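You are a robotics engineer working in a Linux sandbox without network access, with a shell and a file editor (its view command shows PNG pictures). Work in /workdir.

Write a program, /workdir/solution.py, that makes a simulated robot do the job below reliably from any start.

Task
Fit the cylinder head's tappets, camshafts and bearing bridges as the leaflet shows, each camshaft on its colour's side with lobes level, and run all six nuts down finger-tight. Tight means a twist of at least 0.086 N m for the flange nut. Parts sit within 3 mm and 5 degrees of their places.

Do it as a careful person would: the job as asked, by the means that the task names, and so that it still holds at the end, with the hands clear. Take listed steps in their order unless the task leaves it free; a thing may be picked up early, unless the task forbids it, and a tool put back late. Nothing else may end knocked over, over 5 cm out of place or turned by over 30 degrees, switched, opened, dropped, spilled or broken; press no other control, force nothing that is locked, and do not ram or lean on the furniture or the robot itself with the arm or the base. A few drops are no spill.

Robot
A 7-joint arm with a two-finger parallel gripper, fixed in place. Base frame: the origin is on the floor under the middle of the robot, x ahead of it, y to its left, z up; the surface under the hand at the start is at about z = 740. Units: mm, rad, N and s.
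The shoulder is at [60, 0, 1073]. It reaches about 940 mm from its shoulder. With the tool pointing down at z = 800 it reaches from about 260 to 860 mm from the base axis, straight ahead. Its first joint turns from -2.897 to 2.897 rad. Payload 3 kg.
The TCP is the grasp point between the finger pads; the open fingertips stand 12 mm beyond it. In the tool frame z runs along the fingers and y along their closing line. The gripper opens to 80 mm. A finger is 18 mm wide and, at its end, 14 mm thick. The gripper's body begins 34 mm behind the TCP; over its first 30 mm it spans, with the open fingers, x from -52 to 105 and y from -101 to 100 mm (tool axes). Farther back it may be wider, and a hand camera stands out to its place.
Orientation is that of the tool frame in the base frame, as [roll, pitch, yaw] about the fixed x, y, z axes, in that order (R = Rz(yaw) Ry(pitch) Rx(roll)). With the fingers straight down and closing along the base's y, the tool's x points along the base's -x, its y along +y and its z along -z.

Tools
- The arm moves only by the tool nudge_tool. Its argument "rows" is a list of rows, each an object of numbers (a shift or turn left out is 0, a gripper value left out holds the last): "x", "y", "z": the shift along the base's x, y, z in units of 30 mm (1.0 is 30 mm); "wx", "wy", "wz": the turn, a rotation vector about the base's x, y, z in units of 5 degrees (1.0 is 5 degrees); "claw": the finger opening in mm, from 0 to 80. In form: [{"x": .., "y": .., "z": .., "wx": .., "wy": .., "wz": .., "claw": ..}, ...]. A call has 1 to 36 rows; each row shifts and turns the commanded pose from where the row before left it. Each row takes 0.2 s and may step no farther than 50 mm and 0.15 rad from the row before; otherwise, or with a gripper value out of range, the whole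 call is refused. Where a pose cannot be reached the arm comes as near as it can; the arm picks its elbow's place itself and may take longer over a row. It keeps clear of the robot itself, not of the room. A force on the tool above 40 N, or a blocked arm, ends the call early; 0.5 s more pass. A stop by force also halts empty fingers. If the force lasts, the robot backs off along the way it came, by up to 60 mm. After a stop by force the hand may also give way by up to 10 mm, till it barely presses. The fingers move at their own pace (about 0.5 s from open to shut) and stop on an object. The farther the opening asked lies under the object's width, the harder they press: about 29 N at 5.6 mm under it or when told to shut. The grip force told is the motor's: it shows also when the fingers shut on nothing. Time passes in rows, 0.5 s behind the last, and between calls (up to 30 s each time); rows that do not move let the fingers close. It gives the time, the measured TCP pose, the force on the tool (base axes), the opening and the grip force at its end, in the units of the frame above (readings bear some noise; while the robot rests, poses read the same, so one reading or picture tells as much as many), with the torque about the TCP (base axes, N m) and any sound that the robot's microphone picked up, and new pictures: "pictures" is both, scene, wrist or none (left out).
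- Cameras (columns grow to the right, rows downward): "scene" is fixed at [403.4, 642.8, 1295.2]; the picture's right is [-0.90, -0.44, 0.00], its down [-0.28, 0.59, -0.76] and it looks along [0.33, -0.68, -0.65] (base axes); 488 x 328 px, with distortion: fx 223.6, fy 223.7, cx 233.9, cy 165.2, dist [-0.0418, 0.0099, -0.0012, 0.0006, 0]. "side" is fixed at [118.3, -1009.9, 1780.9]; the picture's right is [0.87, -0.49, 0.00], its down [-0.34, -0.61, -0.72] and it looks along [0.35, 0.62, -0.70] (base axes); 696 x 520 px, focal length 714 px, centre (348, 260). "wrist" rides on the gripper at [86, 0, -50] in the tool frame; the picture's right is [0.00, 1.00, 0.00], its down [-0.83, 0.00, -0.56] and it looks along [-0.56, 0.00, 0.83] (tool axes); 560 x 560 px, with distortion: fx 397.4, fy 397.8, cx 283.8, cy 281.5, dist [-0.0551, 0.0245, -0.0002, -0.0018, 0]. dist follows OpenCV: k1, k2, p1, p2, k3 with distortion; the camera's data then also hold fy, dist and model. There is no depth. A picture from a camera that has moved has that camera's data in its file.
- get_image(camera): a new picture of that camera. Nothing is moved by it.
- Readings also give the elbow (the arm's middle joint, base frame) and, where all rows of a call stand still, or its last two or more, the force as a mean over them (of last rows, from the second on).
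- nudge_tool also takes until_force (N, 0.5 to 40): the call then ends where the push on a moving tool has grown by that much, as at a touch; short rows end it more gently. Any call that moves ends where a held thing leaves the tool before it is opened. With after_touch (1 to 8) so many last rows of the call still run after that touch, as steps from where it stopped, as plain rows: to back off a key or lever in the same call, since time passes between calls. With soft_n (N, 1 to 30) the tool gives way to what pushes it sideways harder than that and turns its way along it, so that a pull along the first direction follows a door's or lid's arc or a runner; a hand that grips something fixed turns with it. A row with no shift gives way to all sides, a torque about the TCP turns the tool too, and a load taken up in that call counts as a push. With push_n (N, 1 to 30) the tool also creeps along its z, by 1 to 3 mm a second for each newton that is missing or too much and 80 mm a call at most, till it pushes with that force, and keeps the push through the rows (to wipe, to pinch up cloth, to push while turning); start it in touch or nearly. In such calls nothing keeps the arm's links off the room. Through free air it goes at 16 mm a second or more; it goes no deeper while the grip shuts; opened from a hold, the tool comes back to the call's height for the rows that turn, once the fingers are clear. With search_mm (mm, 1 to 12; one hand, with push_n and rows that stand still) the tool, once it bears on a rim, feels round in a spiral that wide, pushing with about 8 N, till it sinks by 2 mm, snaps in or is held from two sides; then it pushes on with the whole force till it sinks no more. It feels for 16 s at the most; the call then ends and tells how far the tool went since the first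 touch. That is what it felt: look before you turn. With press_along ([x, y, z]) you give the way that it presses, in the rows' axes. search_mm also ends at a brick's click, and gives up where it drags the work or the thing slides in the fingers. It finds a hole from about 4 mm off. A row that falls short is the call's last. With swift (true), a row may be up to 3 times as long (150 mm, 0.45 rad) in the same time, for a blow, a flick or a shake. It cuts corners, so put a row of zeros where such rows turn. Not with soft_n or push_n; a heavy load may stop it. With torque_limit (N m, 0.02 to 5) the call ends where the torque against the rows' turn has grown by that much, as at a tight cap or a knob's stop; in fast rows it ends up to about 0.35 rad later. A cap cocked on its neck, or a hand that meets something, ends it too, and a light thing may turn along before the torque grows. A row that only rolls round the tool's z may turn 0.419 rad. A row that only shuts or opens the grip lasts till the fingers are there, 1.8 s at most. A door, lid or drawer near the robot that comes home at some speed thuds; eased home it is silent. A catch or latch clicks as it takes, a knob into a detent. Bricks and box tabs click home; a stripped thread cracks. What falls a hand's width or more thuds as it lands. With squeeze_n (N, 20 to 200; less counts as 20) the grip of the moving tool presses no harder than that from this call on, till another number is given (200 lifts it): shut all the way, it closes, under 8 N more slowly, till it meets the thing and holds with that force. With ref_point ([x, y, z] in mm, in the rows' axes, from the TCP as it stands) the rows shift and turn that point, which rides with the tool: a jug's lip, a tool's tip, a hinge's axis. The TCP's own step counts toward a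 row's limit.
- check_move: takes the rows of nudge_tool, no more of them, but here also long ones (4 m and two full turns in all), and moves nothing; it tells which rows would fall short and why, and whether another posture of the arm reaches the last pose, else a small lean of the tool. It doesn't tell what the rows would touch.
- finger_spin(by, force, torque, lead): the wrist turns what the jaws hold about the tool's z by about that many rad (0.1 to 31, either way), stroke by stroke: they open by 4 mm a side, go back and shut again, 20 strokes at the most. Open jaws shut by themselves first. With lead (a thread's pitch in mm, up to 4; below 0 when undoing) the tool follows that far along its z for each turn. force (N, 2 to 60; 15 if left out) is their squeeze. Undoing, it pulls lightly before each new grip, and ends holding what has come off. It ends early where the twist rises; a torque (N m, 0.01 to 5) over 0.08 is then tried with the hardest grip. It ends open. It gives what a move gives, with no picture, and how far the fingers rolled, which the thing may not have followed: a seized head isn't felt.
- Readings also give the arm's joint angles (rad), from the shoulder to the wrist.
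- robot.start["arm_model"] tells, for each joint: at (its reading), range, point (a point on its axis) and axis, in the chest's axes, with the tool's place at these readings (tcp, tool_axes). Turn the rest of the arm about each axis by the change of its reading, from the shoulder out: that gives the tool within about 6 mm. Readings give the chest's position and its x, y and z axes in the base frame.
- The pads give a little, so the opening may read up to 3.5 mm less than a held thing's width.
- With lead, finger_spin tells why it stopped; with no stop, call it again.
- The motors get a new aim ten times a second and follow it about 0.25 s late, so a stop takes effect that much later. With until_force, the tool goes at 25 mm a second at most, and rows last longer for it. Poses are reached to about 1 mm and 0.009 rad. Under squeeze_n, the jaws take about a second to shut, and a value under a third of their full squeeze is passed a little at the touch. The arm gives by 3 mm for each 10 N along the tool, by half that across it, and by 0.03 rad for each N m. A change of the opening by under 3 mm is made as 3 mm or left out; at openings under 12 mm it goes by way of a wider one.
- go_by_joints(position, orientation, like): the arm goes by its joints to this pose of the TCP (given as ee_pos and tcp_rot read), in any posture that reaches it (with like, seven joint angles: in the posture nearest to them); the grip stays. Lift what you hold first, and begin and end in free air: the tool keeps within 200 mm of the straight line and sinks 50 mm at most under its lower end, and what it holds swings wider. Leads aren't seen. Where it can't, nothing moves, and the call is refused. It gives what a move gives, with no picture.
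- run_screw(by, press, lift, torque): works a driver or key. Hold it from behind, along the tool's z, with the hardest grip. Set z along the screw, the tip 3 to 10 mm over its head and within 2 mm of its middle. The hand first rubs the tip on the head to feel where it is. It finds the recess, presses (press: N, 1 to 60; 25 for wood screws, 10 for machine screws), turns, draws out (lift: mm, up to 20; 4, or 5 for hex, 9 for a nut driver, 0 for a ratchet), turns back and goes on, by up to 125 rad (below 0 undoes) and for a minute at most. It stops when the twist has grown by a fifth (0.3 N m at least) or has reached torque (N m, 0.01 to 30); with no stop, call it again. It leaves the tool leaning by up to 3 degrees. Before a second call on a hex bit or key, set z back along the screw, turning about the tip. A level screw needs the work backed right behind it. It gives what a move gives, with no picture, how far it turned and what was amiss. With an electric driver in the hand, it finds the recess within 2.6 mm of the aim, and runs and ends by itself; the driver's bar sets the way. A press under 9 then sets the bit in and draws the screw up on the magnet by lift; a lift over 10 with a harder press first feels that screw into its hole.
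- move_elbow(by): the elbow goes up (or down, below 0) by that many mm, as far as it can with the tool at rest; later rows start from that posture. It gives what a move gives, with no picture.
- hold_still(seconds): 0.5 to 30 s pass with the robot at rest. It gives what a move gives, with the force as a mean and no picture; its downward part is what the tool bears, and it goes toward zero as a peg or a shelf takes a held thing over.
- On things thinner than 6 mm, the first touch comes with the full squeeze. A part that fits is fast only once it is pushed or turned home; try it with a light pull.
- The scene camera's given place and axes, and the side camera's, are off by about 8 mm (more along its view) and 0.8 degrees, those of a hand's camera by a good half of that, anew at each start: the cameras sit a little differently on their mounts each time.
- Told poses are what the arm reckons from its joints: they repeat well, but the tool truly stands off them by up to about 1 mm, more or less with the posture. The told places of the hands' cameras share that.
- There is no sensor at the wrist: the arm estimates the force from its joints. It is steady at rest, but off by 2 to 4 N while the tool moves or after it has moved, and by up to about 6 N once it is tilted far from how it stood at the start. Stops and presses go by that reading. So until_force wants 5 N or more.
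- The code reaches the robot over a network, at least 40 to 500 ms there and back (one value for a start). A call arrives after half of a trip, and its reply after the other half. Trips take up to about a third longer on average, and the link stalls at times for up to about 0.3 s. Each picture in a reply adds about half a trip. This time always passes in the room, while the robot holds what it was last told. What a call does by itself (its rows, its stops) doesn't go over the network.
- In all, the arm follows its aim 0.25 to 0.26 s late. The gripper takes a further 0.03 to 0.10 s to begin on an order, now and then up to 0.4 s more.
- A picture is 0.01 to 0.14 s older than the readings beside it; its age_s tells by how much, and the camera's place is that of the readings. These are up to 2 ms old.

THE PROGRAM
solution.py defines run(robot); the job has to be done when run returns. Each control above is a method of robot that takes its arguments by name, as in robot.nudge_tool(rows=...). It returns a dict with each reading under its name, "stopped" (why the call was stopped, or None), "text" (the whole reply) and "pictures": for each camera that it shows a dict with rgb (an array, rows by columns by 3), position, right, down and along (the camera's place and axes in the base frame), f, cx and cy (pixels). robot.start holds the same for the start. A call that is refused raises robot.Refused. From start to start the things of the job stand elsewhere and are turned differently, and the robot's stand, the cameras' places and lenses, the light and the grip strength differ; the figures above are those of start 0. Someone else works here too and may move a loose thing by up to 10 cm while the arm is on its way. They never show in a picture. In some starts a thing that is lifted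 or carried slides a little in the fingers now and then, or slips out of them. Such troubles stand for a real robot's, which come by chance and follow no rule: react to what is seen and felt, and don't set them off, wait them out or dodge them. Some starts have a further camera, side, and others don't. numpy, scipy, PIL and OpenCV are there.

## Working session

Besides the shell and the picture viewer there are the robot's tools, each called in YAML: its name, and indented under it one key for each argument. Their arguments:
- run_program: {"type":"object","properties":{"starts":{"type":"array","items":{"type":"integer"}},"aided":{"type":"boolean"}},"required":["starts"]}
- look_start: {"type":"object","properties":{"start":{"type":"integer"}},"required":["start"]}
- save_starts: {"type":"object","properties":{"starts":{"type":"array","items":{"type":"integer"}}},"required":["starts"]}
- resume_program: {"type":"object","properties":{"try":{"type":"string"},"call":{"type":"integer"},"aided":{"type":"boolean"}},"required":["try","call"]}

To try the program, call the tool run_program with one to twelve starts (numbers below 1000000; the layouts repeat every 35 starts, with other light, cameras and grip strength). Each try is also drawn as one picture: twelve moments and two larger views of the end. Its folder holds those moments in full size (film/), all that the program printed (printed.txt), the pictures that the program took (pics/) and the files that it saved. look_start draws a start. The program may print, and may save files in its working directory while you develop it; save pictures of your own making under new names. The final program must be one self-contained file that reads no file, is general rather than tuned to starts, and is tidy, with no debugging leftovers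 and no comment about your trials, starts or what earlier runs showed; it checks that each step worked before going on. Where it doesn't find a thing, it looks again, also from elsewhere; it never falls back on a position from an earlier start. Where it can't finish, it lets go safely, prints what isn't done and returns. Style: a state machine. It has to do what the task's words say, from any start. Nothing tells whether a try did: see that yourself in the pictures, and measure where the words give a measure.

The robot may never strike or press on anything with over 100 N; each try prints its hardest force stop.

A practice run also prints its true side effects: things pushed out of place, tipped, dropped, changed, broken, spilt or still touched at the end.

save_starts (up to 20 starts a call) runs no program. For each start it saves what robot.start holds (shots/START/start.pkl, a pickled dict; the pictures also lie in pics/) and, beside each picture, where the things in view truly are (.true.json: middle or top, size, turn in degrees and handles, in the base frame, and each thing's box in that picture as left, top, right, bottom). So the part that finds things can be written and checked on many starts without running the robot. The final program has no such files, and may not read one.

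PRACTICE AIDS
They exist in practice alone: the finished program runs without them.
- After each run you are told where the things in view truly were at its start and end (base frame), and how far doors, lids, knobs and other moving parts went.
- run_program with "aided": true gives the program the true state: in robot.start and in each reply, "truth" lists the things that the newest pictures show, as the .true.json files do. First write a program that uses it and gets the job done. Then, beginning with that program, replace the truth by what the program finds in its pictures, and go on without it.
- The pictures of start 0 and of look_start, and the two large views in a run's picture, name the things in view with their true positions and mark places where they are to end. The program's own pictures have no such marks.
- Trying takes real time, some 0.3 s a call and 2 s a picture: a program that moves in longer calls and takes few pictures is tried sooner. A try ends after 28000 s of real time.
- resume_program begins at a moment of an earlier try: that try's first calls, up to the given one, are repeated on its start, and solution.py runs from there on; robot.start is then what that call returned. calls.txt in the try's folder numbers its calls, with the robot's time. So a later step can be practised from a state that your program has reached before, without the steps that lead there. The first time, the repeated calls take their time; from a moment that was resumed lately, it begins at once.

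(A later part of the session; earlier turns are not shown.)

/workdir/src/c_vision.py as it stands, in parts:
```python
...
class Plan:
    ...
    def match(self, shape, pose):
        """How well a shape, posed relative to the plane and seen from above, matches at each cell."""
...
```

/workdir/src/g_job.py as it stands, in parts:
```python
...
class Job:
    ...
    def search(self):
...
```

run_program:
  starts: [518,520,522,497,500,515,509,511,517,513,491,494]

```text
start 518: the program ran to its end; ended at 1539 s after 476 calls; force stops 0; side effects: none; picture: runs/042_start518/film.png
truly, at the start (base frame, mm): blue inlet camshaft middle [679.0, 95.0, 781.0], turned -57.0 degrees; wide bucket tappet middle [150.0, 523.0, 753.0], turned -51.0 degrees; wide bucket tappet middle [287.0, 453.0, 753.0], turned -9.0 degrees; wide bucket tappet middle [381.0, 625.0, 753.0], turned -39.0 degrees; wide bucket tappet middle [444.0, 507.0, 753.0], turned -28.0 degrees; red exhaust camshaft middle [741.0, 135.0, 781.0], turned -57.0 degrees; narrow bucket tappet middle [219.0, 525.0, 753.0], turned -36.0 degrees; narrow bucket tappet middle [264.0, 375.0, 753.0], turned -64.0 degrees; narrow bucket tappet middle [298.0, 645.0, 753.0], turned -28.0 degrees; narrow bucket tappet middle [336.0, 570.0, 753.0], turned -11.0 degrees; bearing bridge middle [145.0, 435.0, 751.0], turned -51.0 degrees; bearing bridge middle [179.0, 370.0, 751.0], turned -40.0 degrees; bearing bridge middle [365.0, 358.0, 751.0], turned -36.0 degrees; flange nut middle [438.0, 13.0, 746.0], turned -50.0 degrees; flange nut middle [549.0, 75.0, 746.0], turned -49.0 degrees; flange nut middle [617.0, -112.0, 746.0], turned -63.0 degrees
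truly, at the end (base frame, mm): blue inlet camshaft middle [497.0, 302.0, 864.0], turned -45.0 degrees; wide bucket tappet middle [484.0, 315.0, 835.0], turned -93.0 degrees; wide bucket tappet middle [457.0, 342.0, 835.0], turned -84.0 degrees; wide bucket tappet middle [554.0, 245.0, 835.0], turned -69.0 degrees; wide bucket tappet middle [527.0, 272.0, 835.0], turned -43.0 degrees; red exhaust camshaft middle [441.0, 245.0, 864.0], turned -45.0 degrees; narrow bucket tappet middle [400.0, 285.0, 835.0], turned -82.0 degrees; narrow bucket tappet middle [498.0, 188.0, 835.0], turned -109.0 degrees; narrow bucket tappet middle [427.0, 259.0, 835.0], turned -76.0 degrees; narrow bucket tappet middle [471.0, 215.0, 835.0], turned -42.0 degrees; bearing bridge middle [477.0, 265.0, 875.0], turned 135.0 degrees; bearing bridge middle [548.0, 195.0, 875.0], turned -45.0 degrees; bearing bridge middle [407.0, 336.0, 875.0], turned -45.0 degrees; flange nut middle [429.0, 216.0, 892.0], turned -79.0 degrees; flange nut middle [499.0, 146.0, 892.0], turned -18.0 degrees; flange nut middle [358.0, 287.0, 892.0], turned 43.0 degrees

start 520: the program ran to its end; ended at 1741 s after 570 calls; force stops 0; side effects: none; picture: runs/042_start520/film.png
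truly, at the start (base frame, mm): blue inlet camshaft middle [804.0, -37.0, 781.0], turned -49.0 degrees; wide bucket tappet middle [235.0, 489.0, 753.0], turned -22.0 degrees; wide bucket tappet middle [485.0, 346.0, 753.0], turned -57.0 degrees; wide bucket tappet middle [540.0, 518.0, 753.0], turned -63.0 degrees; wide bucket tappet middle [399.0, 409.0, 753.0], turned -77.0 degrees; red exhaust camshaft middle [859.0, 11.0, 781.0], turned -49.0 degrees; narrow bucket tappet middle [284.0, 460.0, 753.0], turned -60.0 degrees; narrow bucket tappet middle [389.0, 344.0, 753.0], turned -34.0 degrees; narrow bucket tappet middle [506.0, 566.0, 753.0], turned -40.0 degrees; narrow bucket tappet middle [465.0, 493.0, 753.0], turned -33.0 degrees; bearing bridge middle [183.0, 380.0, 751.0], turned -67.0 degrees; bearing bridge middle [283.0, 325.0, 751.0], turned -39.0 degrees; bearing bridge middle [391.0, 237.0, 751.0], turned -19.0 degrees; flange nut middle [499.0, 5.0, 746.0], turned -61.0 degrees; flange nut middle [603.0, -103.0, 746.0], turned -79.0 degrees; flange nut middle [664.0, -85.0, 746.0], turned -58.0 degrees
truly, at the end (base frame, mm): blue inlet camshaft middle [568.0, 231.0, 864.0], turned -45.0 degrees; wide bucket tappet middle [527.0, 272.0, 835.0], turned -83.0 degrees; wide bucket tappet middle [554.0, 244.0, 835.0], turned -59.0 degrees; wide bucket tappet middle [625.0, 174.0, 835.0], turned -63.0 degrees; wide bucket tappet middle [598.0, 201.0, 835.0], turned -147.0 degrees; red exhaust camshaft middle [511.0, 174.0, 864.0], turned -45.0 degrees; narrow bucket tappet middle [471.0, 215.0, 835.0], turned -107.0 degrees; narrow bucket tappet middle [498.0, 188.0, 835.0], turned -71.0 degrees; narrow bucket tappet middle [542.0, 145.0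, 835.0], turned -60.0 degrees; bearing bridge middle [548.0, 195.0, 875.0], turned 135.0 degrees; bearing bridge middle [618.0, 124.0, 875.0], turned -45.0 degrees; bearing bridge middle [477.0, 266.0, 875.0], turned -45.0 degrees; flange nut middle [429.0, 216.0, 892.0], turned -17.0 degrees; flange nut middle [597.0, 243.0, 892.0], turned -84.0 degrees; flange nut middle [570.0, 75.0, 892.0], turned -85.0 degrees; flange nut middle [668.0, 173.0, 892.0], turned -38.0 degrees

start 522: the program ran to its end; ended at 1703 s after 556 calls; force stops 0; side effects: none; picture: runs/042_start522/film.png
truly, at the start (base frame, mm): blue inlet camshaft middle [723.0, 114.0, 781.0], turned -51.0 degrees; wide bucket tappet middle [186.0, 658.0, 753.0], turned -58.0 degrees; wide bucket tappet middle [380.0, 450.0, 753.0], turned -13.0 degrees; wide bucket tappet middle [323.0, 565.0, 753.0], turned -38.0 degrees; wide bucket tappet middle [436.0, 574.0, 753.0], turned -45.0 degrees; red exhaust camshaft middle [780.0, 161.0, 781.0], turned -51.0 degrees; narrow bucket tappet middle [350.0, 668.0, 753.0], turned -72.0 degrees; narrow bucket tappet middle [395.0, 535.0, 753.0], turned -33.0 degrees; narrow bucket tappet middle [237.0, 725.0, 753.0], turned -47.0 degrees; narrow bucket tappet middle [379.0, 617.0, 753.0], turned -69.0 degrees; bearing bridge middle [138.0, 543.0, 751.0], turned -66.0 degrees; bearing bridge middle [179.0, 465.0, 751.0], turned -52.0 degrees; bearing bridge middle [275.0, 374.0, 751.0], turned -56.0 degrees; flange nut middle [572.0, 169.0, 746.0], turned -30.0 degrees; flange nut middle [540.0, 91.0, 746.0], turned -45.0 degrees; flange nut middle [659.0, -26.0, 746.0], turned -35.0 degrees
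truly, at the end (base frame, mm): blue inlet camshaft middle [497.0, 372.0, 864.0], turned -45.0 degrees; wide bucket tappet middle [456.0, 413.0, 835.0], turned -164.0 degrees; wide bucket tappet middle [554.0, 315.0, 835.0], turned -13.0 degrees; wide bucket tappet middle [484.0, 386.0, 835.0], turned -82.0 degrees; wide bucket tappet middle [527.0, 343.0, 835.0], turned 44.0 degrees; red exhaust camshaft middle [441.0, 316.0, 864.0], turned -45.0 degrees; narrow bucket tappet middle [471.0, 286.0, 835.0], turned -154.0 degrees; narrow bucket tappet middle [498.0, 259.0, 835.0], turned -62.0 degrees; narrow bucket tappet middle [400.0, 356.0, 835.0], turned -76.0 degrees; narrow bucket tappet middle [427.0, 330.0, 835.0], turned -10.0 degrees; bearing bridge middle [477.0, 336.0, 875.0], turned 135.0 degrees; bearing bridge middle [548.0, 266.0, 875.0], turned -45.0 degrees; bearing bridge middle [406.0, 407.0, 875.0], turned 135.0 degrees; flange nut middle [597.0, 314.0, 892.0], turned -24.0 degrees; flange nut middle [358.0, 358.0, 892.0], turned -25.0 degrees; flange nut middle [499.0, 216.0, 892.0], turned -25.0 degrees

start 497: the program ran to its end; ended at 1543 s after 475 calls; force stops 0; side effects: none; picture: runs/042_start497/film.png
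truly, at the start (base frame, mm): blue inlet camshaft middle [761.0, 167.0, 781.0], turned -51.0 degrees; wide bucket tappet middle [190.0, 663.0, 753.0], turned -51.0 degrees; wide bucket tappet middle [305.0, 543.0, 753.0], turned -39.0 degrees; wide bucket tappet middle [347.0, 699.0, 753.0], turned -68.0 degrees; wide bucket tappet middle [412.0, 530.0, 753.0], turned -13.0 degrees; red exhaust camshaft middle [818.0, 214.0, 781.0], turned -51.0 degrees; narrow bucket tappet middle [289.0, 616.0, 753.0], turned -25.0 degrees; narrow bucket tappet middle [375.0, 453.0, 753.0], turned -65.0 degrees; narrow bucket tappet middle [240.0, 699.0, 753.0], turned -48.0 degrees; narrow bucket tappet middle [253.0, 580.0, 753.0], turned -49.0 degrees; bearing bridge middle [109.0, 522.0, 751.0], turned -45.0 degrees; bearing bridge middle [185.0, 485.0, 751.0], turned -49.0 degrees; bearing bridge middle [252.0, 378.0, 751.0], turned -67.0 degrees; flange nut middle [646.0, 156.0, 746.0], turned -49.0 degrees; flange nut middle [574.0, -11.0, 746.0], turned -49.0 degrees; flange nut middle [505.0, 82.0, 746.0], turned -38.0 degrees
truly, at the end (base frame, mm): blue inlet camshaft middle [497.0, 373.0, 864.0], turned -45.0 degrees; wide bucket tappet middle [457.0, 413.0, 835.0], turned -155.0 degrees; wide bucket tappet middle [484.0, 386.0, 835.0], turned -56.0 degrees; wide bucket tappet middle [527.0, 342.0, 835.0], turned -67.0 degrees; wide bucket tappet middle [554.0, 315.0, 835.0], turned -44.0 degrees; red exhaust camshaft middle [441.0, 316.0, 864.0], turned -45.0 degrees; narrow bucket tappet middle [471.0, 285.0, 835.0], turned -70.0 degrees; narrow bucket tappet middle [400.0, 357.0, 835.0], turned 118.0 degrees; narrow bucket tappet middle [427.0, 329.0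, 835.0], turned -91.0 degrees; narrow bucket tappet middle [498.0, 259.0, 835.0], turned -125.0 degrees; bearing bridge middle [477.0, 336.0, 875.0], turned 135.0 degrees; bearing bridge middle [548.0, 266.0, 875.0], turned -45.0 degrees; bearing bridge middle [406.0, 407.0, 875.0], turned -45.0 degrees; flange nut middle [429.0, 287.0, 892.0], turned -83.0 degrees; flange nut middle [597.0, 314.0, 892.0], turned -84.0 degrees; flange nut middle [499.0, 216.0, 892.0], turned -24.0 degrees

start 500: the program ran to its end; ended at 1933 s after 565 calls; force stops 0; side effects: none; picture: runs/042_start500/film.png
truly, at the start (base frame, mm): blue inlet camshaft middle [797.0, 132.0, 781.0], turned -45.0 degrees; wide bucket tappet middle [491.0, 686.0, 753.0], turned -47.0 degrees; wide bucket tappet middle [441.0, 495.0, 753.0], turned -44.0 degrees; wide bucket tappet middle [543.0, 725.0, 753.0], turned -37.0 degrees; wide bucket tappet middle [585.0, 592.0, 753.0], turned -56.0 degrees; red exhaust camshaft middle [850.0, 184.0, 781.0], turned -45.0 degrees; narrow bucket tappet middle [443.0, 632.0, 753.0], turned -35.0 degrees; narrow bucket tappet middle [524.0, 476.0, 753.0], turned -54.0 degrees; narrow bucket tappet middle [376.0, 621.0, 753.0], turned -66.0 degrees; narrow bucket tappet middle [552.0, 520.0, 753.0], turned -76.0 degrees; bearing bridge middle [299.0, 514.0, 751.0], turned -44.0 degrees; bearing bridge middle [323.0, 447.0, 751.0], turned -46.0 degrees; bearing bridge middle [442.0, 378.0, 751.0], turned -58.0 degrees; flange nut middle [664.0, 46.0, 746.0], turned -14.0 degrees; flange nut middle [714.0, -20.0, 746.0], turned -47.0 degrees; flange nut middle [803.0, -45.0, 746.0], turned -61.0 degrees
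truly, at the end (base frame, mm): blue inlet camshaft middle [639.0, 372.0, 864.0], turned -45.0 degrees; wide bucket tappet middle [625.0, 386.0, 835.0], turned -137.0 degrees; wide bucket tappet middle [598.0, 413.0, 835.0], turned -119.0 degrees; wide bucket tappet middle [696.0, 315.0, 835.0], turned -86.0 degrees; wide bucket tappet middle [669.0, 343.0, 835.0], turned -83.0 degrees; red exhaust camshaft middle [583.0, 316.0, 864.0], turned -45.0 degrees; narrow bucket tappet middle [568.0, 330.0, 835.0], turned -75.0 degrees; narrow bucket tappet middle [612.0, 285.0, 835.0], turned -114.0 degrees; narrow bucket tappet middle [542.0, 356.0, 835.0], turned 177.0 degrees; bearing bridge middle [619.0, 336.0, 875.0], turned 135.0 degrees; bearing bridge middle [689.0, 266.0, 875.0], turned -45.0 degrees; bearing bridge middle [548.0, 406.0, 875.0], turned -45.0 degrees; flange nut middle [597.0, 455.0, 892.0], turned 83.0 degrees; flange nut middle [499.0, 358.0, 892.0], turned -24.0 degrees; flange nut middle [570.0, 287.0, 892.0], turned -75.0 degrees; flange nut middle [738.0, 314.0, 892.0], turned -23.0 degrees

start 515: the program ran to its end; ended at 1902 s after 658 calls; force stops 1, the hardest at 40 N; side effects: none; picture: runs/042_start515/film.png
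truly, at the start (base frame, mm): blue inlet camshaft middle [665.0, -407.0, 781.0], turned -93.0 degrees; wide bucket tappet middle [571.0, 349.0, 753.0], turned -81.0 degrees; wide bucket tappet middle [605.0, 38.0, 753.0], turned -91.0 degrees; wide bucket tappet middle [684.0, 224.0, 753.0], turned -82.0 degrees; wide bucket tappet middle [594.0, 159.0, 753.0], turned -115.0 degrees; red exhaust camshaft middle [739.0, -410.0, 781.0], turned -93.0 degrees; narrow bucket tappet middle [571.0, 244.0, 753.0], turned -77.0 degrees; narrow bucket tappet middle [679.0, 50.0, 753.0], turned -120.0 degrees; narrow bucket tappet middle [636.0, 321.0, 753.0], turned -98.0 degrees; narrow bucket tappet middle [725.0, 153.0, 753.0], turned -72.0 degrees; bearing bridge middle [451.0, 289.0, 751.0], turned -69.0 degrees; bearing bridge middle [473.0, 187.0, 751.0], turned -101.0 degrees; bearing bridge middle [462.0, 78.0, 751.0], turned -87.0 degrees; flange nut middle [402.0, -309.0, 746.0], turned -119.0 degrees; flange nut middle [560.0, -426.0, 746.0], turned -70.0 degrees; flange nut middle [406.0, -427.0, 746.0], turned -80.0 degrees
truly, at the end (base frame, mm): blue inlet camshaft middle [615.0, -88.0, 864.0], turned -90.0 degrees; wide bucket tappet middle [615.0, -69.0, 835.0], turned -143.0 degrees; wide bucket tappet middle [615.0, -169.0, 835.0], turned -106.0 degrees; wide bucket tappet middle [615.0, -131.0, 835.0], turned -112.0 degrees; wide bucket tappet middle [615.0, -31.0, 835.0], turned 154.0 degrees; red exhaust camshaft middle [535.0, -89.0, 864.0], turned -90.0 degrees; narrow bucket tappet middle [535.0, -131.0, 835.0], turned -105.0 degrees; narrow bucket tappet middle [535.0, -169.0, 835.0], turned -44.0 degrees; narrow bucket tappet middle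 [535.0, -31.0, 835.0], turned 169.0 degrees; narrow bucket tappet middle [535.0, -69.0, 835.0], turned -117.0 degrees; bearing bridge middle [575.0, -200.0, 875.0], turned -90.0 degrees; bearing bridge middle [575.0, -100.0, 875.0], turned 90.0 degrees; bearing bridge middle [575.0, 0.0, 875.0], turned -90.0 degrees; flange nut middle [506.0, 0.0, 892.0], turned -70.0 degrees; flange nut middle [506.0, -100.0, 892.0], turned -63.0 degrees; flange nut middle [644.0, -200.0, 892.0], turned -128.0 degrees

start 509: the program ran to its end; ended at 1677 s after 650 calls; force stops 0; side effects: none; picture: runs/042_start509/film.png
truly, at the start (base frame, mm): blue inlet camshaft middle [467.0, -38.0, 781.0], turned -80.0 degrees; wide bucket tappet middle [382.0, 665.0, 753.0], turned -80.0 degrees; wide bucket tappet middle [484.0, 509.0, 753.0], turned -94.0 degrees; wide bucket tappet middle [608.0, 515.0, 753.0], turned -69.0 degrees; wide bucket tappet middle [548.0, 447.0, 753.0], turned -122.0 degrees; red exhaust camshaft middle [540.0, -26.0, 781.0], turned -80.0 degrees; narrow bucket tappet middle [345.0, 467.0, 753.0], turned -94.0 degrees; narrow bucket tappet middle [398.0, 477.0, 753.0], turned -84.0 degrees; narrow bucket tappet middle [502.0, 701.0, 753.0], turned -64.0 degrees; narrow bucket tappet middle [513.0, 566.0, 753.0], turned -65.0 degrees; bearing bridge middle [334.0, 583.0, 751.0], turned -90.0 degrees; bearing bridge middle [334.0, 530.0, 751.0], turned -83.0 degrees; bearing bridge middle [392.0, 397.0, 751.0], turned -94.0 degrees; flange nut middle [289.0, 96.0, 746.0], turned -74.0 degrees; flange nut middle [297.0, 30.0, 746.0], turned -76.0 degrees; flange nut middle [295.0, -103.0, 746.0], turned -113.0 degrees
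truly, at the end (base frame, mm): blue inlet camshaft middle [465.0, 262.0, 864.0], turned -90.0 degrees; wide bucket tappet middle [465.0, 281.0, 835.0], turned -157.0 degrees; wide bucket tappet middle [465.0, 319.0, 835.0], turned -108.0 degrees; wide bucket tappet middle [465.0, 219.0, 835.0], turned -83.0 degrees; wide bucket tappet middle [465.0, 181.0, 835.0], turned -120.0 degrees; red exhaust camshaft middle [385.0, 262.0, 864.0], turned -90.0 degrees; narrow bucket tappet middle [385.0, 319.0, 835.0], turned -137.0 degrees; narrow bucket tappet middle [385.0, 219.0, 835.0], turned -19.0 degrees; narrow bucket tappet middle [385.0, 281.0, 835.0], turned -80.0 degrees; bearing bridge middle [425.0, 250.0, 875.0], turned -90.0 degrees; bearing bridge middle [425.0, 150.0, 875.0], turned -90.0 degrees; bearing bridge middle [425.0, 350.0, 875.0], turned -90.0 degrees; flange nut middle [356.0, 350.0, 892.0], turned -10.0 degrees; flange nut middle [494.0, 350.0, 892.0], turned -68.0 degrees; flange nut middle [494.0, 250.0, 892.0], turned -68.0 degrees; flange nut middle [494.0, 150.0, 892.0], turned -68.0 degrees

start 511: the program ran to its end; ended at 1533 s after 464 calls; force stops 0; side effects: none; picture: runs/042_start511/film.png
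truly, at the start (base frame, mm): blue inlet camshaft middle [693.0, 137.0, 781.0], turned -29.0 degrees; wide bucket tappet middle [225.0, 658.0, 753.0], turned -53.0 degrees; wide bucket tappet middle [309.0, 552.0, 753.0], turned -41.0 degrees; wide bucket tappet middle [347.0, 662.0, 753.0], turned -23.0 degrees; wide bucket tappet middle [508.0, 555.0, 753.0], turned -40.0 degrees; red exhaust camshaft middle [730.0, 201.0, 781.0], turned -29.0 degrees; narrow bucket tappet middle [279.0, 595.0, 753.0], turned -55.0 degrees; narrow bucket tappet middle [293.0, 384.0, 753.0], turned -78.0 degrees; narrow bucket tappet middle [420.0, 694.0, 753.0], turned -41.0 degrees; narrow bucket tappet middle [466.0, 607.0, 753.0], turned -62.0 degrees; bearing bridge middle [151.0, 540.0, 751.0], turned -65.0 degrees; bearing bridge middle [208.0, 475.0, 751.0], turned -32.0 degrees; bearing bridge middle [244.0, 404.0, 751.0], turned -48.0 degrees; flange nut middle [521.0, 188.0, 746.0], turned -17.0 degrees; flange nut middle [530.0, 102.0, 746.0], turned -82.0 degrees; flange nut middle [711.0, -19.0, 746.0], turned -54.0 degrees
truly, at the end (base frame, mm): blue inlet camshaft middle [498.0, 372.0, 864.0], turned -45.0 degrees; wide bucket tappet middle [484.0, 386.0, 835.0], turned -83.0 degrees; wide bucket tappet middle [528.0, 342.0, 835.0], turned -70.0 degrees; wide bucket tappet middle [457.0, 413.0, 835.0], turned -113.0 degrees; wide bucket tappet middle [554.0, 315.0, 835.0], turned -101.0 degrees; red exhaust camshaft middle [440.0, 316.0, 864.0], turned -45.0 degrees; narrow bucket tappet middle [427.0, 330.0, 835.0], turned -87.0 degrees; narrow bucket tappet middle [471.0, 286.0, 835.0], turned 118.0 degrees; narrow bucket tappet middle [498.0, 259.0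, 835.0], turned -57.0 degrees; narrow bucket tappet middle [400.0, 356.0, 835.0], turned 73.0 degrees; bearing bridge middle [478.0, 336.0, 875.0], turned 135.0 degrees; bearing bridge middle [548.0, 265.0, 875.0], turned -45.0 degrees; bearing bridge middle [407.0, 407.0, 875.0], turned 135.0 degrees; flange nut middle [597.0, 314.0, 892.0], turned -23.0 degrees; flange nut middle [526.0, 385.0, 892.0], turned -83.0 degrees; flange nut middle [429.0, 287.0, 892.0], turned -24.0 degrees

start 517: the program ran to its end; ended at 1939 s after 642 calls; force stops 0; side effects: none; picture: runs/042_start517/film.png
truly, at the start (base frame, mm): blue inlet camshaft middle [766.0, 132.0, 781.0], turned -56.0 degrees; wide bucket tappet middle [351.0, 441.0, 753.0], turned -49.0 degrees; wide bucket tappet middle [373.0, 378.0, 753.0], turned -43.0 degrees; wide bucket tappet middle [388.0, 475.0, 753.0], turned -43.0 degrees; wide bucket tappet middle [494.0, 499.0, 753.0], turned -75.0 degrees; red exhaust camshaft middle [827.0, 173.0, 781.0], turned -56.0 degrees; narrow bucket tappet middle [402.0, 589.0, 753.0], turned -42.0 degrees; narrow bucket tappet middle [428.0, 440.0, 753.0], turned -51.0 degrees; narrow bucket tappet middle [438.0, 694.0, 753.0], turned -46.0 degrees; narrow bucket tappet middle [461.0, 549.0, 753.0], turned -65.0 degrees; bearing bridge middle [224.0, 465.0, 751.0], turned -67.0 degrees; bearing bridge middle [259.0, 366.0, 751.0], turned -48.0 degrees; bearing bridge middle [426.0, 341.0, 751.0], turned -47.0 degrees; flange nut middle [555.0, 55.0, 746.0], turned -74.0 degrees; flange nut middle [631.0, -25.0, 746.0], turned -43.0 degrees; flange nut middle [700.0, -97.0, 746.0], turned -41.0 degrees
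truly, at the end (base frame, mm): blue inlet camshaft middle [568.0, 301.0, 864.0], turned -45.0 degrees; wide bucket tappet middle [554.0, 315.0, 835.0], turned 12.0 degrees; wide bucket tappet middle [625.0, 245.0, 835.0], turned 112.0 degrees; wide bucket tappet middle [598.0, 271.0, 835.0], turned -73.0 degrees; wide bucket tappet middle [528.0, 342.0, 835.0], turned -104.0 degrees; red exhaust camshaft middle [512.0, 245.0, 864.0], turned -45.0 degrees; narrow bucket tappet middle [498.0, 259.0, 835.0], turned -73.0 degrees; narrow bucket tappet middle [569.0, 188.0, 835.0], turned -81.0 degrees; narrow bucket tappet middle [542.0, 215.0, 835.0], turned 73.0 degrees; narrow bucket tappet middle [471.0, 286.0, 835.0], turned -96.0 degrees; bearing bridge middle [548.0, 265.0, 875.0], turned 135.0 degrees; bearing bridge middle [618.0, 194.0, 875.0], turned -45.0 degrees; bearing bridge middle [478.0, 336.0, 875.0], turned -45.0 degrees; flange nut middle [570.0, 146.0, 892.0], turned -77.0 degrees; flange nut middle [526.0, 385.0, 892.0], turned -24.0 degrees; flange nut middle [597.0, 314.0, 892.0], turned 99.0 degrees

start 513: the program ran to its end; ended at 1538 s after 508 calls; force stops 0; side effects: none; picture: runs/042_start513/film.png
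truly, at the start (base frame, mm): blue inlet camshaft middle [660.0, 530.0, 781.0], turned 12.0 degrees; wide bucket tappet middle [111.0, 643.0, 753.0], turned -16.0 degrees; wide bucket tappet middle [114.0, 513.0, 753.0], turned 7.0 degrees; wide bucket tappet middle [66.0, 585.0, 753.0], turned -12.0 degrees; wide bucket tappet middle [250.0, 520.0, 753.0], turned 13.0 degrees; red exhaust camshaft middle [644.0, 602.0, 781.0], turned 12.0 degrees; narrow bucket tappet middle [31.0, 507.0, 753.0], turned 7.0 degrees; narrow bucket tappet middle [213.0, 587.0, 753.0], turned 5.0 degrees; narrow bucket tappet middle [21.0, 688.0, 753.0], turned -26.0 degrees; narrow bucket tappet middle [198.0, 514.0, 753.0], turned 15.0 degrees; bearing bridge middle [43.0, 371.0, 751.0], turned 12.0 degrees; bearing bridge middle [112.0, 380.0, 751.0], turned 10.0 degrees; bearing bridge middle [241.0, 368.0, 751.0], turned 27.0 degrees; flange nut middle [547.0, 444.0, 746.0], turned 15.0 degrees; flange nut middle [708.0, 357.0, 746.0], turned 7.0 degrees; flange nut middle [657.0, 367.0, 746.0], turned -1.0 degrees
truly, at the end (base frame, mm): blue inlet camshaft middle [388.0, 515.0, 864.0], turned 0.0 degrees; wide bucket tappet middle [431.0, 515.0, 835.0], turned -44.0 degrees; wide bucket tappet middle [331.0, 515.0, 835.0], turned 172.0 degrees; wide bucket tappet middle [369.0, 515.0, 835.0], turned -41.0 degrees; red exhaust camshaft middle [389.0, 435.0, 864.0], turned 0.0 degrees; narrow bucket tappet middle [331.0, 435.0, 835.0], turned -31.0 degrees; narrow bucket tappet middle [469.0, 435.0, 835.0], turned -9.0 degrees; narrow bucket tappet middle [431.0, 435.0, 835.0], turned -72.0 degrees; narrow bucket tappet middle [369.0, 435.0, 835.0], turned -1.0 degrees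; bearing bridge middle [500.0, 475.0, 875.0], turned 0.0 degrees; bearing bridge middle [400.0, 475.0, 875.0], turned 0.0 degrees; bearing bridge middle [300.0, 475.0, 875.0], turned 0.0 degrees; flange nut middle [500.0, 544.0, 892.0], turned 22.0 degrees; flange nut middle [300.0, 406.0, 892.0], turned 28.0 degrees; flange nut middle [400.0, 544.0, 892.0], turned 22.0 degrees; flange nut middle [400.0, 406.0, 892.0], turned 21.0 degrees

start 491: the program ran to its end; ended at 1482 s after 463 calls; force stops 0; side effects: none; picture: runs/042_start491/film.png
truly, at the start (base frame, mm): blue inlet camshaft middle [690.0, 190.0, 781.0], turned -35.0 degrees; wide bucket tappet middle [185.0, 680.0, 753.0], turned -25.0 degrees; wide bucket tappet middle [243.0, 468.0, 753.0], turned -37.0 degrees; wide bucket tappet middle [322.0, 543.0, 753.0], turned -77.0 degrees; wide bucket tappet middle [447.0, 583.0, 753.0], turned -47.0 degrees; red exhaust camshaft middle [733.0, 250.0, 781.0], turned -35.0 degrees; narrow bucket tappet middle [288.0, 500.0, 753.0], turned -61.0 degrees; narrow bucket tappet middle [529.0, 511.0, 753.0], turned -61.0 degrees; narrow bucket tappet middle [299.0, 634.0, 753.0], turned -23.0 degrees; narrow bucket tappet middle [371.0, 466.0, 753.0], turned -79.0 degrees; bearing bridge middle [155.0, 546.0, 751.0], turned -36.0 degrees; bearing bridge middle [178.0, 487.0, 751.0], turned -46.0 degrees; bearing bridge middle [268.0, 354.0, 751.0], turned -36.0 degrees; flange nut middle [436.0, 135.0, 746.0], turned -80.0 degrees; flange nut middle [544.0, -11.0, 746.0], turned -36.0 degrees; flange nut middle [662.0, -19.0, 746.0], turned -61.0 degrees
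truly, at the end (base frame, mm): blue inlet camshaft middle [497.0, 372.0, 864.0], turned -45.0 degrees; wide bucket tappet middle [457.0, 413.0, 835.0], turned 96.0 degrees; wide bucket tappet middle [528.0, 342.0, 835.0], turned -68.0 degrees; wide bucket tappet middle [484.0, 386.0, 835.0], turned -140.0 degrees; wide bucket tappet middle [554.0, 315.0, 835.0], turned -137.0 degrees; red exhaust camshaft middle [440.0, 316.0, 864.0], turned -45.0 degrees; narrow bucket tappet middle [427.0, 329.0, 835.0], turned -70.0 degrees; narrow bucket tappet middle [498.0, 259.0, 835.0], turned -152.0 degrees; narrow bucket tappet middle [400.0, 356.0, 835.0], turned 115.0 degrees; bearing bridge middle [477.0, 336.0, 875.0], turned 135.0 degrees; bearing bridge middle [548.0, 266.0, 875.0], turned -45.0 degrees; bearing bridge middle [406.0, 407.0, 875.0], turned -45.0 degrees; flange nut middle [597.0, 314.0, 892.0], turned -86.0 degrees; flange nut middle [499.0, 216.0, 892.0], turned -26.0 degrees; flange nut middle [429.0, 287.0, 892.0], turned -83.0 degrees; flange nut middle [526.0, 385.0, 892.0], turned -84.0 degrees

start 494: the program ran to its end; ended at 1503 s after 480 calls; force stops 1, the hardest at 40 N; side effects: none; picture: runs/042_start494/film.png
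truly, at the start (base frame, mm): blue inlet camshaft middle [689.0, 107.0, 781.0], turned -44.0 degrees; wide bucket tappet middle [303.0, 663.0, 753.0], turned -24.0 degrees; wide bucket tappet middle [309.0, 467.0, 753.0], turned -23.0 degrees; wide bucket tappet middle [497.0, 587.0, 753.0], turned -43.0 degrees; wide bucket tappet middle [427.0, 480.0, 753.0], turned -59.0 degrees; red exhaust camshaft middle [741.0, 160.0, 781.0], turned -44.0 degrees; narrow bucket tappet middle [204.0, 532.0, 753.0], turned -79.0 degrees; narrow bucket tappet middle [397.0, 418.0, 753.0], turned -47.0 degrees; narrow bucket tappet middle [385.0, 613.0, 753.0], turned -7.0 degrees; narrow bucket tappet middle [248.0, 501.0, 753.0], turned -22.0 degrees; bearing bridge middle [110.0, 451.0, 751.0], turned -21.0 degrees; bearing bridge middle [166.0, 389.0, 751.0], turned -35.0 degrees; bearing bridge middle [258.0, 324.0, 751.0], turned -72.0 degrees; flange nut middle [551.0, 103.0, 746.0], turned -28.0 degrees; flange nut middle [610.0, 95.0, 746.0], turned -36.0 degrees; flange nut middle [591.0, -37.0, 746.0], turned -78.0 degrees
truly, at the end (base frame, mm): blue inlet camshaft middle [498.0, 301.0, 864.0], turned -45.0 degrees; wide bucket tappet middle [484.0, 315.0, 835.0], turned -53.0 degrees; wide bucket tappet middle [457.0, 342.0, 835.0], turned -99.0 degrees; wide bucket tappet middle [555.0, 244.0, 835.0], turned -87.0 degrees; wide bucket tappet middle [528.0, 271.0, 835.0], turned -74.0 degrees; red exhaust camshaft middle [441.0, 245.0, 864.0], turned -45.0 degrees; narrow bucket tappet middle [427.0, 259.0, 835.0], turned -141.0 degrees; narrow bucket tappet middle [471.0, 215.0, 835.0], turned 118.0 degrees; narrow bucket tappet middle [498.0, 188.0,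 835.0], turned -36.0 degrees; narrow bucket tappet middle [401.0, 286.0, 835.0], turned -51.0 degrees; bearing bridge middle [548.0, 195.0, 875.0], turned -45.0 degrees; bearing bridge middle [477.0, 266.0, 875.0], turned 135.0 degrees; bearing bridge middle [407.0, 336.0, 875.0], turned -45.0 degrees; flange nut middle [597.0, 243.0, 892.0], turned 36.0 degrees; flange nut middle [429.0, 216.0, 892.0], turned -85.0 degrees; flange nut middle [455.0, 385.0, 892.0], turned -24.0 degrees
```

```bash
cd /workdir; cat rep | head -20; for d in runs/042_*; do echo "$d: $(cat $d/printed.txt | wc -l) printed; $(grep -c LOST $d/notes.txt) lost $(grep -c MISSED $d/notes.txt) missed $(grep -c ' level ' $d/notes.txt) level $(grep -c 'no way' $d/notes.txt) noway $(grep -c squared $d/notes.txt) sq; twist $(grep -c 'spin.*twist at the wrist rose' $d/notes.txt); cams $(grep 'verify.*camshaft' $d/notes.txt | tail -2 | sed 's/.*\]\[ *\([-0-9.]*\).*/\1/' | tr '\n' ' ')"; done; grep -h "STOP" runs/042_*/notes.txt | grep -v "twist at the wrist\|it sank and bears" | cut -c1-210
```

```text
#!/bin/bash
# rep batch: one summary per run
for r in /workdir/runs/$1_*; do n=$(basename $r)
echo "== $n nd=$(grep -c 'Not done' $r/printed.txt) cam $(grep 'verify .*camshaft' $r/notes.txt | tail -2 | sed -E 's/.*\]\[ *([-0-9.]+) .*/\1/' | tr '\n' ' ') nutz $(grep 'verify nut' $r/notes.txt | sed -E 's/.*nut (q[0-9.]+) \[ *[-0-9.]+ +[-0-9.]+ +([-0-9.]+) *\].*/\2/' | tr '\n' ' ') $(grep -v 'Not done' $r/printed.txt | tail -1 | cut -c1-100)"
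/workdir/ev $n 0 99999 ${2:-100} | grep -vE "leads *$|move (nut|bridge).*(aside|drag) c" | head -${3:-12}; grep -E " (search|level|undo) " $r/notes.txt | grep -v '#' | cut -c1-60 | head -4; done
runs/042_start491: 0 printed; 0 lost 1 missed 0 level 0 noway 1 sq; twist 6; cams 0.5 0.6 
runs/042_start494: 0 printed; 1 lost 0 missed 0 level 0 noway 1 sq; twist 6; cams -0.5 -0.2 
runs/042_start497: 0 printed; 0 lost 0 missed 0 level 0 noway 1 sq; twist 6; cams -0.3 0.4 
runs/042_start500: 0 printed; 3 lost 1 missed 0 level 0 noway 2 sq; twist 6; cams 0.9 0.3 
runs/042_start509: 0 printed; 0 lost 0 missed 0 level 2 noway 4 sq; twist 6; cams -0.2 1.2 
runs/042_start511: 0 printed; 0 lost 0 missed 0 level 0 noway 0 sq; twist 6; cams 0.6 0. 
runs/042_start513: 0 printed; 0 lost 0 missed 0 level 0 noway 1 sq; twist 6; cams -0.9 0.2 
runs/042_start515: 0 printed; 4 lost 0 missed 0 level 0 noway 5 sq; twist 6; cams 0.2 0.2 
runs/042_start517: 0 printed; 0 lost 4 missed 0 level 0 noway 5 sq; twist 6; cams -0.4 0.4 
runs/042_start518: 0 printed; 0 lost 0 missed 0 level 0 noway 2 sq; twist 6; cams 0.1 0. 
runs/042_start520: 0 printed; 2 lost 0 missed 0 level 0 noway 0 sq; twist 6; cams -0.6 0.2 
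runs/042_start522: 0 printed; 3 lost 1 missed 0 level 0 noway 1 sq; twist 6; cams 0.2 0. 
262 STOP stopped in row 4: the held thing left the tool; the commanded pose is now the measured one [396.6, 418.7, 795.5] [-0.9, -2.7, 0.0] [1.145, 0.476, -0.222, 2.26, -0.194, 0.401, 1.653]
1182 STOP stopped in row 5: the force on the tool passed its limit at 40 N (the readings are from after the stop); the commanded pose is now the measured one [498.5, 146.9, 911.3] [-2.2, -3.0, -0.7] [-0.145, 0.
350 STOP stopped in row 5: the held thing left the tool; the commanded pose is now the measured one [502.1, 539.4, 822.1] [2.9, -0.4, -1.8] [1.011, 0.777, -0.15, 1.585, 0.143, 0.789, 1.229]
760 STOP stopped in row 3: the held thing left the tool; the commanded pose is now the measured one [783.3, 3.7, 797.1] [2.3, -1.0, -0.6] [0.119, 0.902, -0.143, 1.424, 0.147, 0.824, -1.604]
145 STOP stopped in row 12: the held thing left the tool; the commanded pose is now the measured one [633.8, 97.0, 855.9] [0.0, 1.1, -3.7] [0.215, 0.419, -0.045, 2.107, 0.028, 0.613, -1.74]
290 STOP stopped in row 7: the held thing left the tool; the commanded pose is now the measured one [617.8, 148.8, 831.2] [1.3, 0.4, -3.1] [0.127, 0.466, 0.127, 2.119, -0.098, 0.56, 1.452]
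354 STOP stopped in row 8: the held thing left the tool; the commanded pose is now the measured one [587.2, 54.5, 876.3] [1.7, 0.6, -2.3] [0.492, 0.281, -0.38, 2.29, 0.19, 0.602, 1.204]
734 STOP stopped in row 1: the force on the tool passed its limit at 40 N (the readings are from after the stop); the commanded pose is now the measured one [462.2, 77.3, 758.3] [0.5, 0.7, -1.2] [1.468, 0.789, 
122 STOP stopped in row 4: the held thing left the tool; the commanded pose is now the measured one [425.4, 391.9, 849.8] [-0.4, -0.6, 0.1] [0.819, 0.332, 0.002, 2.274, -0.003, 0.536, -1.773]
638 STOP stopped in row 3: the held thing left the tool; the commanded pose is now the measured one [717.6, -126.1, 781.4] [0.3, -0.7, 1.2] [-0.318, 0.785, 0.143, 1.695, -0.175, 0.681, -1.785]
284 STOP stopped in row 4: the held thing left the tool; the commanded pose is now the measured one [349.1, 668.2, 795.4] [-1.9, -3.1, -0.1] [0.967, 0.934, 0.253, 1.395, -0.265, 0.841, 0.251]
350 STOP stopped in row 4: the held thing left the tool; the commanded pose is now the measured one [394.2, 597.2, 811.9] [-0.5, -1.6, 0.3] [1.03, 0.754, 0.035, 1.649, -0.035, 0.737, 1.016]
435 STOP stopped in row 4: the held thing left the tool; the commanded pose is now the measured one [394.5, 534.5, 794.6] [-1.1, -2.0, -0.4] [1.182, 0.667, -0.173, 1.883, 0.197, 0.609, 1.14]
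```

```bash
cd /workdir && ./n 042_start494 1170 1215 230 | grep -v '^[0-9]* *#' | head -16; echo; ./n 042_start515 722 745 250 | grep -v '^[0-9]* *#' | head -12; python3 - <<'EOF'
import glob,re,numpy as np
R=[]
for f in sorted(glob.glob('/workdir/runs/042_*/notes.txt')):
    L=[l.rstrip() for l in open(f) if not re.match(r'\d+\s+#|\d+ ==',l)]
    for i,l in enumerate(L):
        if ' insert gap' in l and [x for x in L[max(0,i-4):i] if 'held nut' in x]:
            s=[x for x in L[i+1:i+4] if ' search gap' in x]
            if s:
                v=lambda t: np.array(re.search(r'\[(.*?)\]',t).group(1).split(),float)
                R.append((int(s[0].split()[0])-int(l.split()[0]),float(l.split()[3])-float(s[0].split()[3]),np.linalg.norm((v(l)-v(s[0]))[:2]),f[18:26],l.split()[0],s[0].split('row')[-1][:50]))
A=np.array([r[:3] for r in R]); print(len(R)); print(np.percentile(A,[0,10,50,90,100],axis=0).round(1).T)
for r in R:
    if r[0]>8 or r[1]>1.2 or r[2]>1.5: print(r[0],round(r[1],1),round(r[2],1),*r[3:])
EOF
```

```text
1171 down 0.00 [0.3 -0.1 -0.6][-0.1 -0.1 -0.1]
1171 settled [0.3 -0.1 -0.6][-0.1 -0.1 -0.1]
1172 grip 12.60 19.60
1174 held nut q0.66 [0.8 -0. 0.4][0. -0. 0.] w 12.60
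1176 held nut q0.83 [0.8 0. 0.4][0. 0.2 -0. ] w 12.60
1176 head q0.12 [-0.3 -0.4 0.4][0. 0. -0.]
1176 align [0.6 0.3 1. ][0. 0.1 -0. ] 0.72
1178 held nut q0.87 [0.9 0. 0.3][0. 0. -0.] w 12.60
1178 head q0.12 [-0.1 -0.1 0.1][0. 0. -0.]
1178 align [-0.6 0.5 -0.2][0.1 -0.2 -0. ] 0.82
1178 held nut q0.83 [0.9 0. 0.3][0. 0.2 -0. ] w 12.60
1178 head q0.11 [-0.1 -0.4 0.3][0. 0. -0.]
1178 align [-0.2 -0.8 -0.1][0. 0.1 -0. ] 0.82
1180 held nut q0.82 [0.9 0. 0.3][0. 0.2 -0.1] w 12.60
1180 head q0.10 [-0.2 -0.5 0.2][0. 0. -0.]
1180 align [-0.3 0.1 -0.2][0. 0.1 0. ] 0.34

722 head q0.54 [-0.2 -0.2 -0. ][0. 0. 0.]
722 verify bridge q0.79 [0.2 -0.1 0.8][-0.3 -0. -0. ] 
722 move bridge [-177.6 -113.2 -89. ] fit c5.6 [3.4 -22. 0. ] -> [-100. 0. 35.] [90. -22. 0.]
728 peek q0.94 [0.7 -0.1 0.4][0. 0. -0.1]
732 down 0.00 [0.2 0.9 0.3][0. -0.3 -0. ]
733 settled [-0.6 0.1 0.6][-0.1 -0.3 -0. ]
734 STOP stopped in row 1: the force on the tool passed its limit at 40 N (the readings are from after the stop); the commanded pose is now the measured one [462.2, 77.3, 758.3] [0.5, 0.7, -1.2] [1.468, 0.789, -0.916, 2.541, 2.227, 0.428, -1.459]
734 grip 18.00 34.60
735 LOST bridge [-177.4 -113.7 -53. ]
72
[[ 3.   4.   5.   6.  15. ]
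 [-0.2  0.1  0.1  0.3  1.6]
 [ 0.   0.   0.1  0.2  0.5]]
6 1.6 0.4 start494 1355  5: it sank and bears again, or is held from two s
9 0.2 0.1 start511 1375  5: it sank and bears again, or is held from two s
9 0.4 0.0 start515 1557  5: it sank and bears again, or is held from two s
15 0.3 0.1 start517 1050  5: it sank and bears again, or is held from two s
```

```bash
cd /workdir && ./n 042_start494 1181 1200 300 | grep -v '^[0-9]* *#' | head -6; echo; ./n 042_start515 734 900 200 | grep -v '^[0-9]* *#' | head -24; grep -h "passed its limit" runs/0[23]*/notes.txt | wc -l; for f in $(grep -l "passed its limit" runs/0[123]*/notes.txt); do grep -B2 -A1 "passed its limit" $f | grep -v '==\|  #' | cut -c1-60 | tr '\n' '|' | cut -c1-220; echo " ${f:5:12}"; done | tail -14
```

```text
1182 STOP stopped in row 5: the force on the tool passed its limit at 40 N (the readings are from after the stop); the commanded pose is now the measured one [498.5, 146.9, 911.3] [-2.2, -3.0, -0.7] [-0.145, 0.023, 0.466, 2.515, -0.01, 0.611, -2.028]
1183 insert gap 7.85 [0.1 1.1 -7.9][-0.2 0.2 0. ] [-2.7, -2.8, -0.1]
1188 STOP stopped in row 5: it sank and bears again, or is held from two sides; the commanded pose is now the measured one [498.4, 147.2, 909.5] [-2.2, -2.2, -1.0] [-0.141, 0.024, 0.463, 2.522, -0.019, 0.593, -2.023]
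1188 search gap 7.55 [0.1 1.1 -7.6][0.2 0.3 -0.3] stopped in row 5: it sank and bears again, or is held from two sides; the commanded pose is now the measured one

734 STOP stopped in row 1: the force on the tool passed its limit at 40 N (the readings are from after the stop); the commanded pose is now the measured one [462.2, 77.3, 758.3] [0.5, 0.7, -1.2] [1.46
734 grip 18.00 34.60
735 LOST bridge [-177.4 -113.7 -53. ]
747 squared [0.188, -0.347, -0.003, 2.131, 0.002, 1.361, -0.791]
759 have bridge 1 
759 leads s3.11 [-178. -113. -90.] t1 | s2.07 [-180. -107. -80.] t89 | s2.05 [-179. -120. -80.] t89
799 examined s3.27 [-177.7 -113.4 -89. ] t1 | s1.34 [-127.8 -35.3 -37.2] t135
824 head q0.74 [-0. -0.1 -0.1][0. 0. -0.]
824 verify blue camshaft q0.80 [-0.6 0. -0.1][0.3 -0.1 0.1] 
826 head q0.75 [-0.1 -0.1 -0.3][0. 0. -0.]
826 verify red camshaft q0.76 [0.7 -0.1 0.2][1.6 -0.2 -0. ] 
826 move bridge [-177.7 -113.4 -89. ] fit c5.9 [3.4 -22. 0. ] -> [-100. 0. 35.] [90. -22. 0.]
831 peek q0.92 [-0. 0.1 0.4][-0. -0. -0.]
835 down 0.00 [-0.9 -1.5 -1.4][0.3 -0. -0. ]
836 settled [0.3 0.2 -0.4][0.3 -0. -0. ]
837 grip 18.00 35.00
838 held bridge q0.61 [-0.2 -0.1 0.4][-0. -0.1 0.3] w 18.00
843 held bridge q0.64 [-0.3 0.1 0.4][-0. -0.2 0.3] w 18.00
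843 head q0.19 [-0.2 -0.2 0.3][0. 0. -0.]
843 align [0.9 1.7 1.9][-0.5 0.2 0.1] 1.73
844 held bridge q0.69 [-0.2 0.2 0.5][0. -0.1 0.1] w 18.00
844 head q0.19 [-0.2 -0.2 0.3][0. 0. -0.]
844 align [-0.1 -0.4 0.4][-0.3 -0.2 0.1] 0.45
850 insert gap 2.09 [-1.1 0.5 -1.8][-0.4 -0.1 0.3] [0.5, 0.6, -1.9]
8
919 insert gap 8.91 [-0.   0.2 -8.9][-0.1 -0.1  0.1] [0.0, -|923 STOP stopped in row 5: the force on the tool passed its |923 search gap 7.31 [-2.5  0.8 -7.3][ 0.5 -0.1  0.2] stopped|
 023_start421
1213 move red tappet [-121.6   63.1  -86. ] wipe c29.0 [90. |1221 STOP stopped in row 30: the force on the tool passed it|
 024_start420
219 settled [ 0.3 -0.5 -0.2][0.  0.2 0.1]|221 STOP stopped in row 2: the force on the tool passed its |221 pressed [ 1.1 -0.3 -1. ] [-0.7, 0.5, -0.8]|
 030_start0/n
93 pressed [-0.7 -0.  -1.1] [-3.1, -2.5, 12.9]|95 STOP stopped in row 11: the force on the tool passed its |95 wiped [ -6.5   4.9 -19.6] [-0.3, 1.3, 0.0]|
 030_start10/
814 pressed [ 0.3  0.  -1.8] [0.2, 1.0, -0.6]|817 STOP stopped in row 13: the force on the tool passed its|817 wiped [ -1.8   5.  -20.7] [0.1, 0.9, 0.9]|
 031_start0/n
1130 down 0.00 [-0.2 -0.2  0.7][0.2 0.  0.2]|1130 settled [-0.2 -0.2  0.7][0.2 0.  0.2]|1130 STOP stopped in row 1: the force on the tool passed its|1130 grip 18.00 28.00|
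 032_start18/
701 pressed [-0.5 -1.3  0.7] [0.6, -2.8, 0.9]|704 STOP stopped in row 10: the force on the tool passed its|704 wiped [14.6 -3.9 -2.6] [1.4, -2.5, -0.9]|
 034_start33/
```

```bash
cd /workdir && for r in 517 509 491; do echo "-- $r"; ./ev 042_start$r 0 99999 130 | grep -v "leads" | head -16; done; grep -v '  #' runs/042_start517/notes.txt | grep -B3 MISSED | grep "peek\|down\|grip " | cut -c1-100
```

```text
-- 517
282 move bridge [-139.6 -32.8 -89 ] push c18.7 [-46.6 -30 0 ] -> aside 0.0 [-141.6 -102.7 -89 ] [-1.6 -30 0 ]
296 MISSED bridge [-138.4 -32.8 -88.1]
308 move bridge [-139.6 -32.7 -89 ] push c22.3 [-46.6 -30 0 ] -> aside 0.0 [-141.6 -102.7 -89 ] [-1.6 -30 0 ]
329 MISSED bridge [-138.3 -32.7 -88.3]
396 examined s3.13 [-139.5 -32.6 -88.6] t0 | s1.69 [-108.7 -38.7 6.8] t90 
396 move bridge [-139.5 -32.6 -89 ] push c25.1 [-46.6 -30 -0 ] -> aside 0.0 [-141.5 -102.6 -89 ] [-1.6 -30 -0 ]
426 MISSED bridge [-138.4 -32.6 -88.1]
484 examined s3.22 [-139.3 -32.6 -88.6] t1 | s1.56 [-90 0.9 -40.2] t40 
484 move bridge [-139.3 -32.6 -89 ] push c28.6 [-46.6 -30 -0 ] -> aside 0.0 [-141.3 -102.5 -89 ] [-1.6 -30 -0 ]
514 MISSED bridge [-138.1 -32.5 -88.1]
573 examined s3.06 [-139.3 -32.6 -88.8] t0 | s1.66 [-106.9 -38.4 3.4] t90 
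573 move bridge [-139.3 -32.6 -89 ] push c32.1 [-46.6 -30 -0 ] -> aside 0.0 [-141.3 -102.5 -89 ] [-1.7 -30 -0 ]
629 move bridge [-141.1 -95.7 -89 ] drag c9.4 [42.8 -0 -0 ] -> aside 0.0 [-141.4 -105.7 -89 ] [87.7 -0 -0 ]
785 move bridge [-142.5 -105.8 -89 ] fit c8.0 [42.8 -0 0 ] -> aside 0.0 [-210 -105 -89] [75 -0 -0]
1738 move nut [160 -29.6 -94 ] aside c9.1 [105.9 -22 0 ] -> aside 0.0 [175 -70 -94] [165 -22 0]
-- 509
272 move bridge [-146.6 -32.3 -89 ] drag c18.2 [-3.5 -12 -0 ] -> aside 0.0 [-150.9 -102.2 -89 ] [86.5 -12 0 ]
435 move bridge [-149.1 -100.9 -89 ] fit c8.7 [-4.1 -0 -0 ] -> aside 0.0 [-175 -140 -89] [90 -0 -0]
488 move nut [312.2 -90.9 -94 ] aside c7.3 [26.3 12 0 ] -> aside 0.0 [315 -70 -94] [120 12 0]
674 move nut [353.9 -130.6 -94 ] aside c7.9 [-13.9 12 0 ] -> aside 0.0 [385 -105 -94] [60 12 -0]
681 move nut [352.9 -129.8 -93.9] aside c7.1 [-21.8 12 0 ] -> aside 0.0 [385 -105 -94] [60 12 -0]
866 move nut [154.2 -136.1 -94 ] aside c8.3 [10.6 12 0 ] -> aside 0.0 [210 -70 -94] [150 12 0]
872 move nut [153.3 -135.7 -93.8] aside c8.9 [5.5 12 0 ] -> aside 0.0 [210 -70 -94] [140 12 -0]
1089 move nut [220.1 -128.4 -94 ] aside c9.1 [55.2 22 0 ] -> aside 0.0 [245 -70 -94] [150 22 0]
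1095 move nut [219.5 -128.9 -93.7] aside c8.9 [24.5 22 0 ] -> aside 0.0 [245 -70 -94] [100 22 -0]
1285 move nut [221.4 -194 -94 ] aside c10.8 [2.7 31 0 ] -> aside 0.0 [245 -70 -94] [90 31 0]
1292 move nut [220.4 -193.4 -93.8] aside c10.1 [9.8 31 -0 ] -> aside 0.0 [245 -70 -94] [90 31 0]
1475 move nut [148.6 -59.9 -94 ] aside c21.0 [54.4 -22 -0 ] -> aside 0.0 [245 -70 -94] [-150 -22 0]
1475 no way True [360.6 96 797.4] [54.4 -22 -0 ] 201.52 -0.14 [0.482, -0.463, -0.016, 2.908, -0.002, 0.691, -0.942]
1475 move nut [148.6 -59.9 -94 ] aside c21.1 [-155.6 46 0 ] -> aside 0.0 [245 -70 -94] [-90 46 0]
1475 no way True [357.4 98.1 798 ] [-155.6 46 0 ] 213.73 2.46 [0.482, -0.463, -0.016, 2.908, -0.002, 0.691, -0.942]
1475 move nut [148.6 -59.9 -94 ] aside c23.9 [94.4 -22 0 ] -> aside 0.0 [245 -70 -94] [-110 -22 0]
-- 491
84 MISSED blue tappet [-256 36.4 -87 ]
290 peek q0.80 [-1.2  0.   0.9][ 0.   0.  -0.8]
295 down 16.52 [ -8.3   0.7 -14.3][-0.1 -0.2  0. ]
324 peek q0.69 [-1.3 -0.1  0.7][ 0.   0.  -1.2]
328 down 17.85 [ -9.    1.1 -15.4][-0.  -0.   0.3]
421 peek q0.73 [-1.1 -0.   0.9][-0.  0. -1.]
425 down 17.84 [ -9.4   0.  -15.2][-0.1  0.2  0. ]
508 peek q0.76 [-1.2 -0.1  0.9][ 0.   0.  -0.9]
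512 down 17.43 [ -8.8  -0.2 -15. ][-0.3 -0.   0.2]
```

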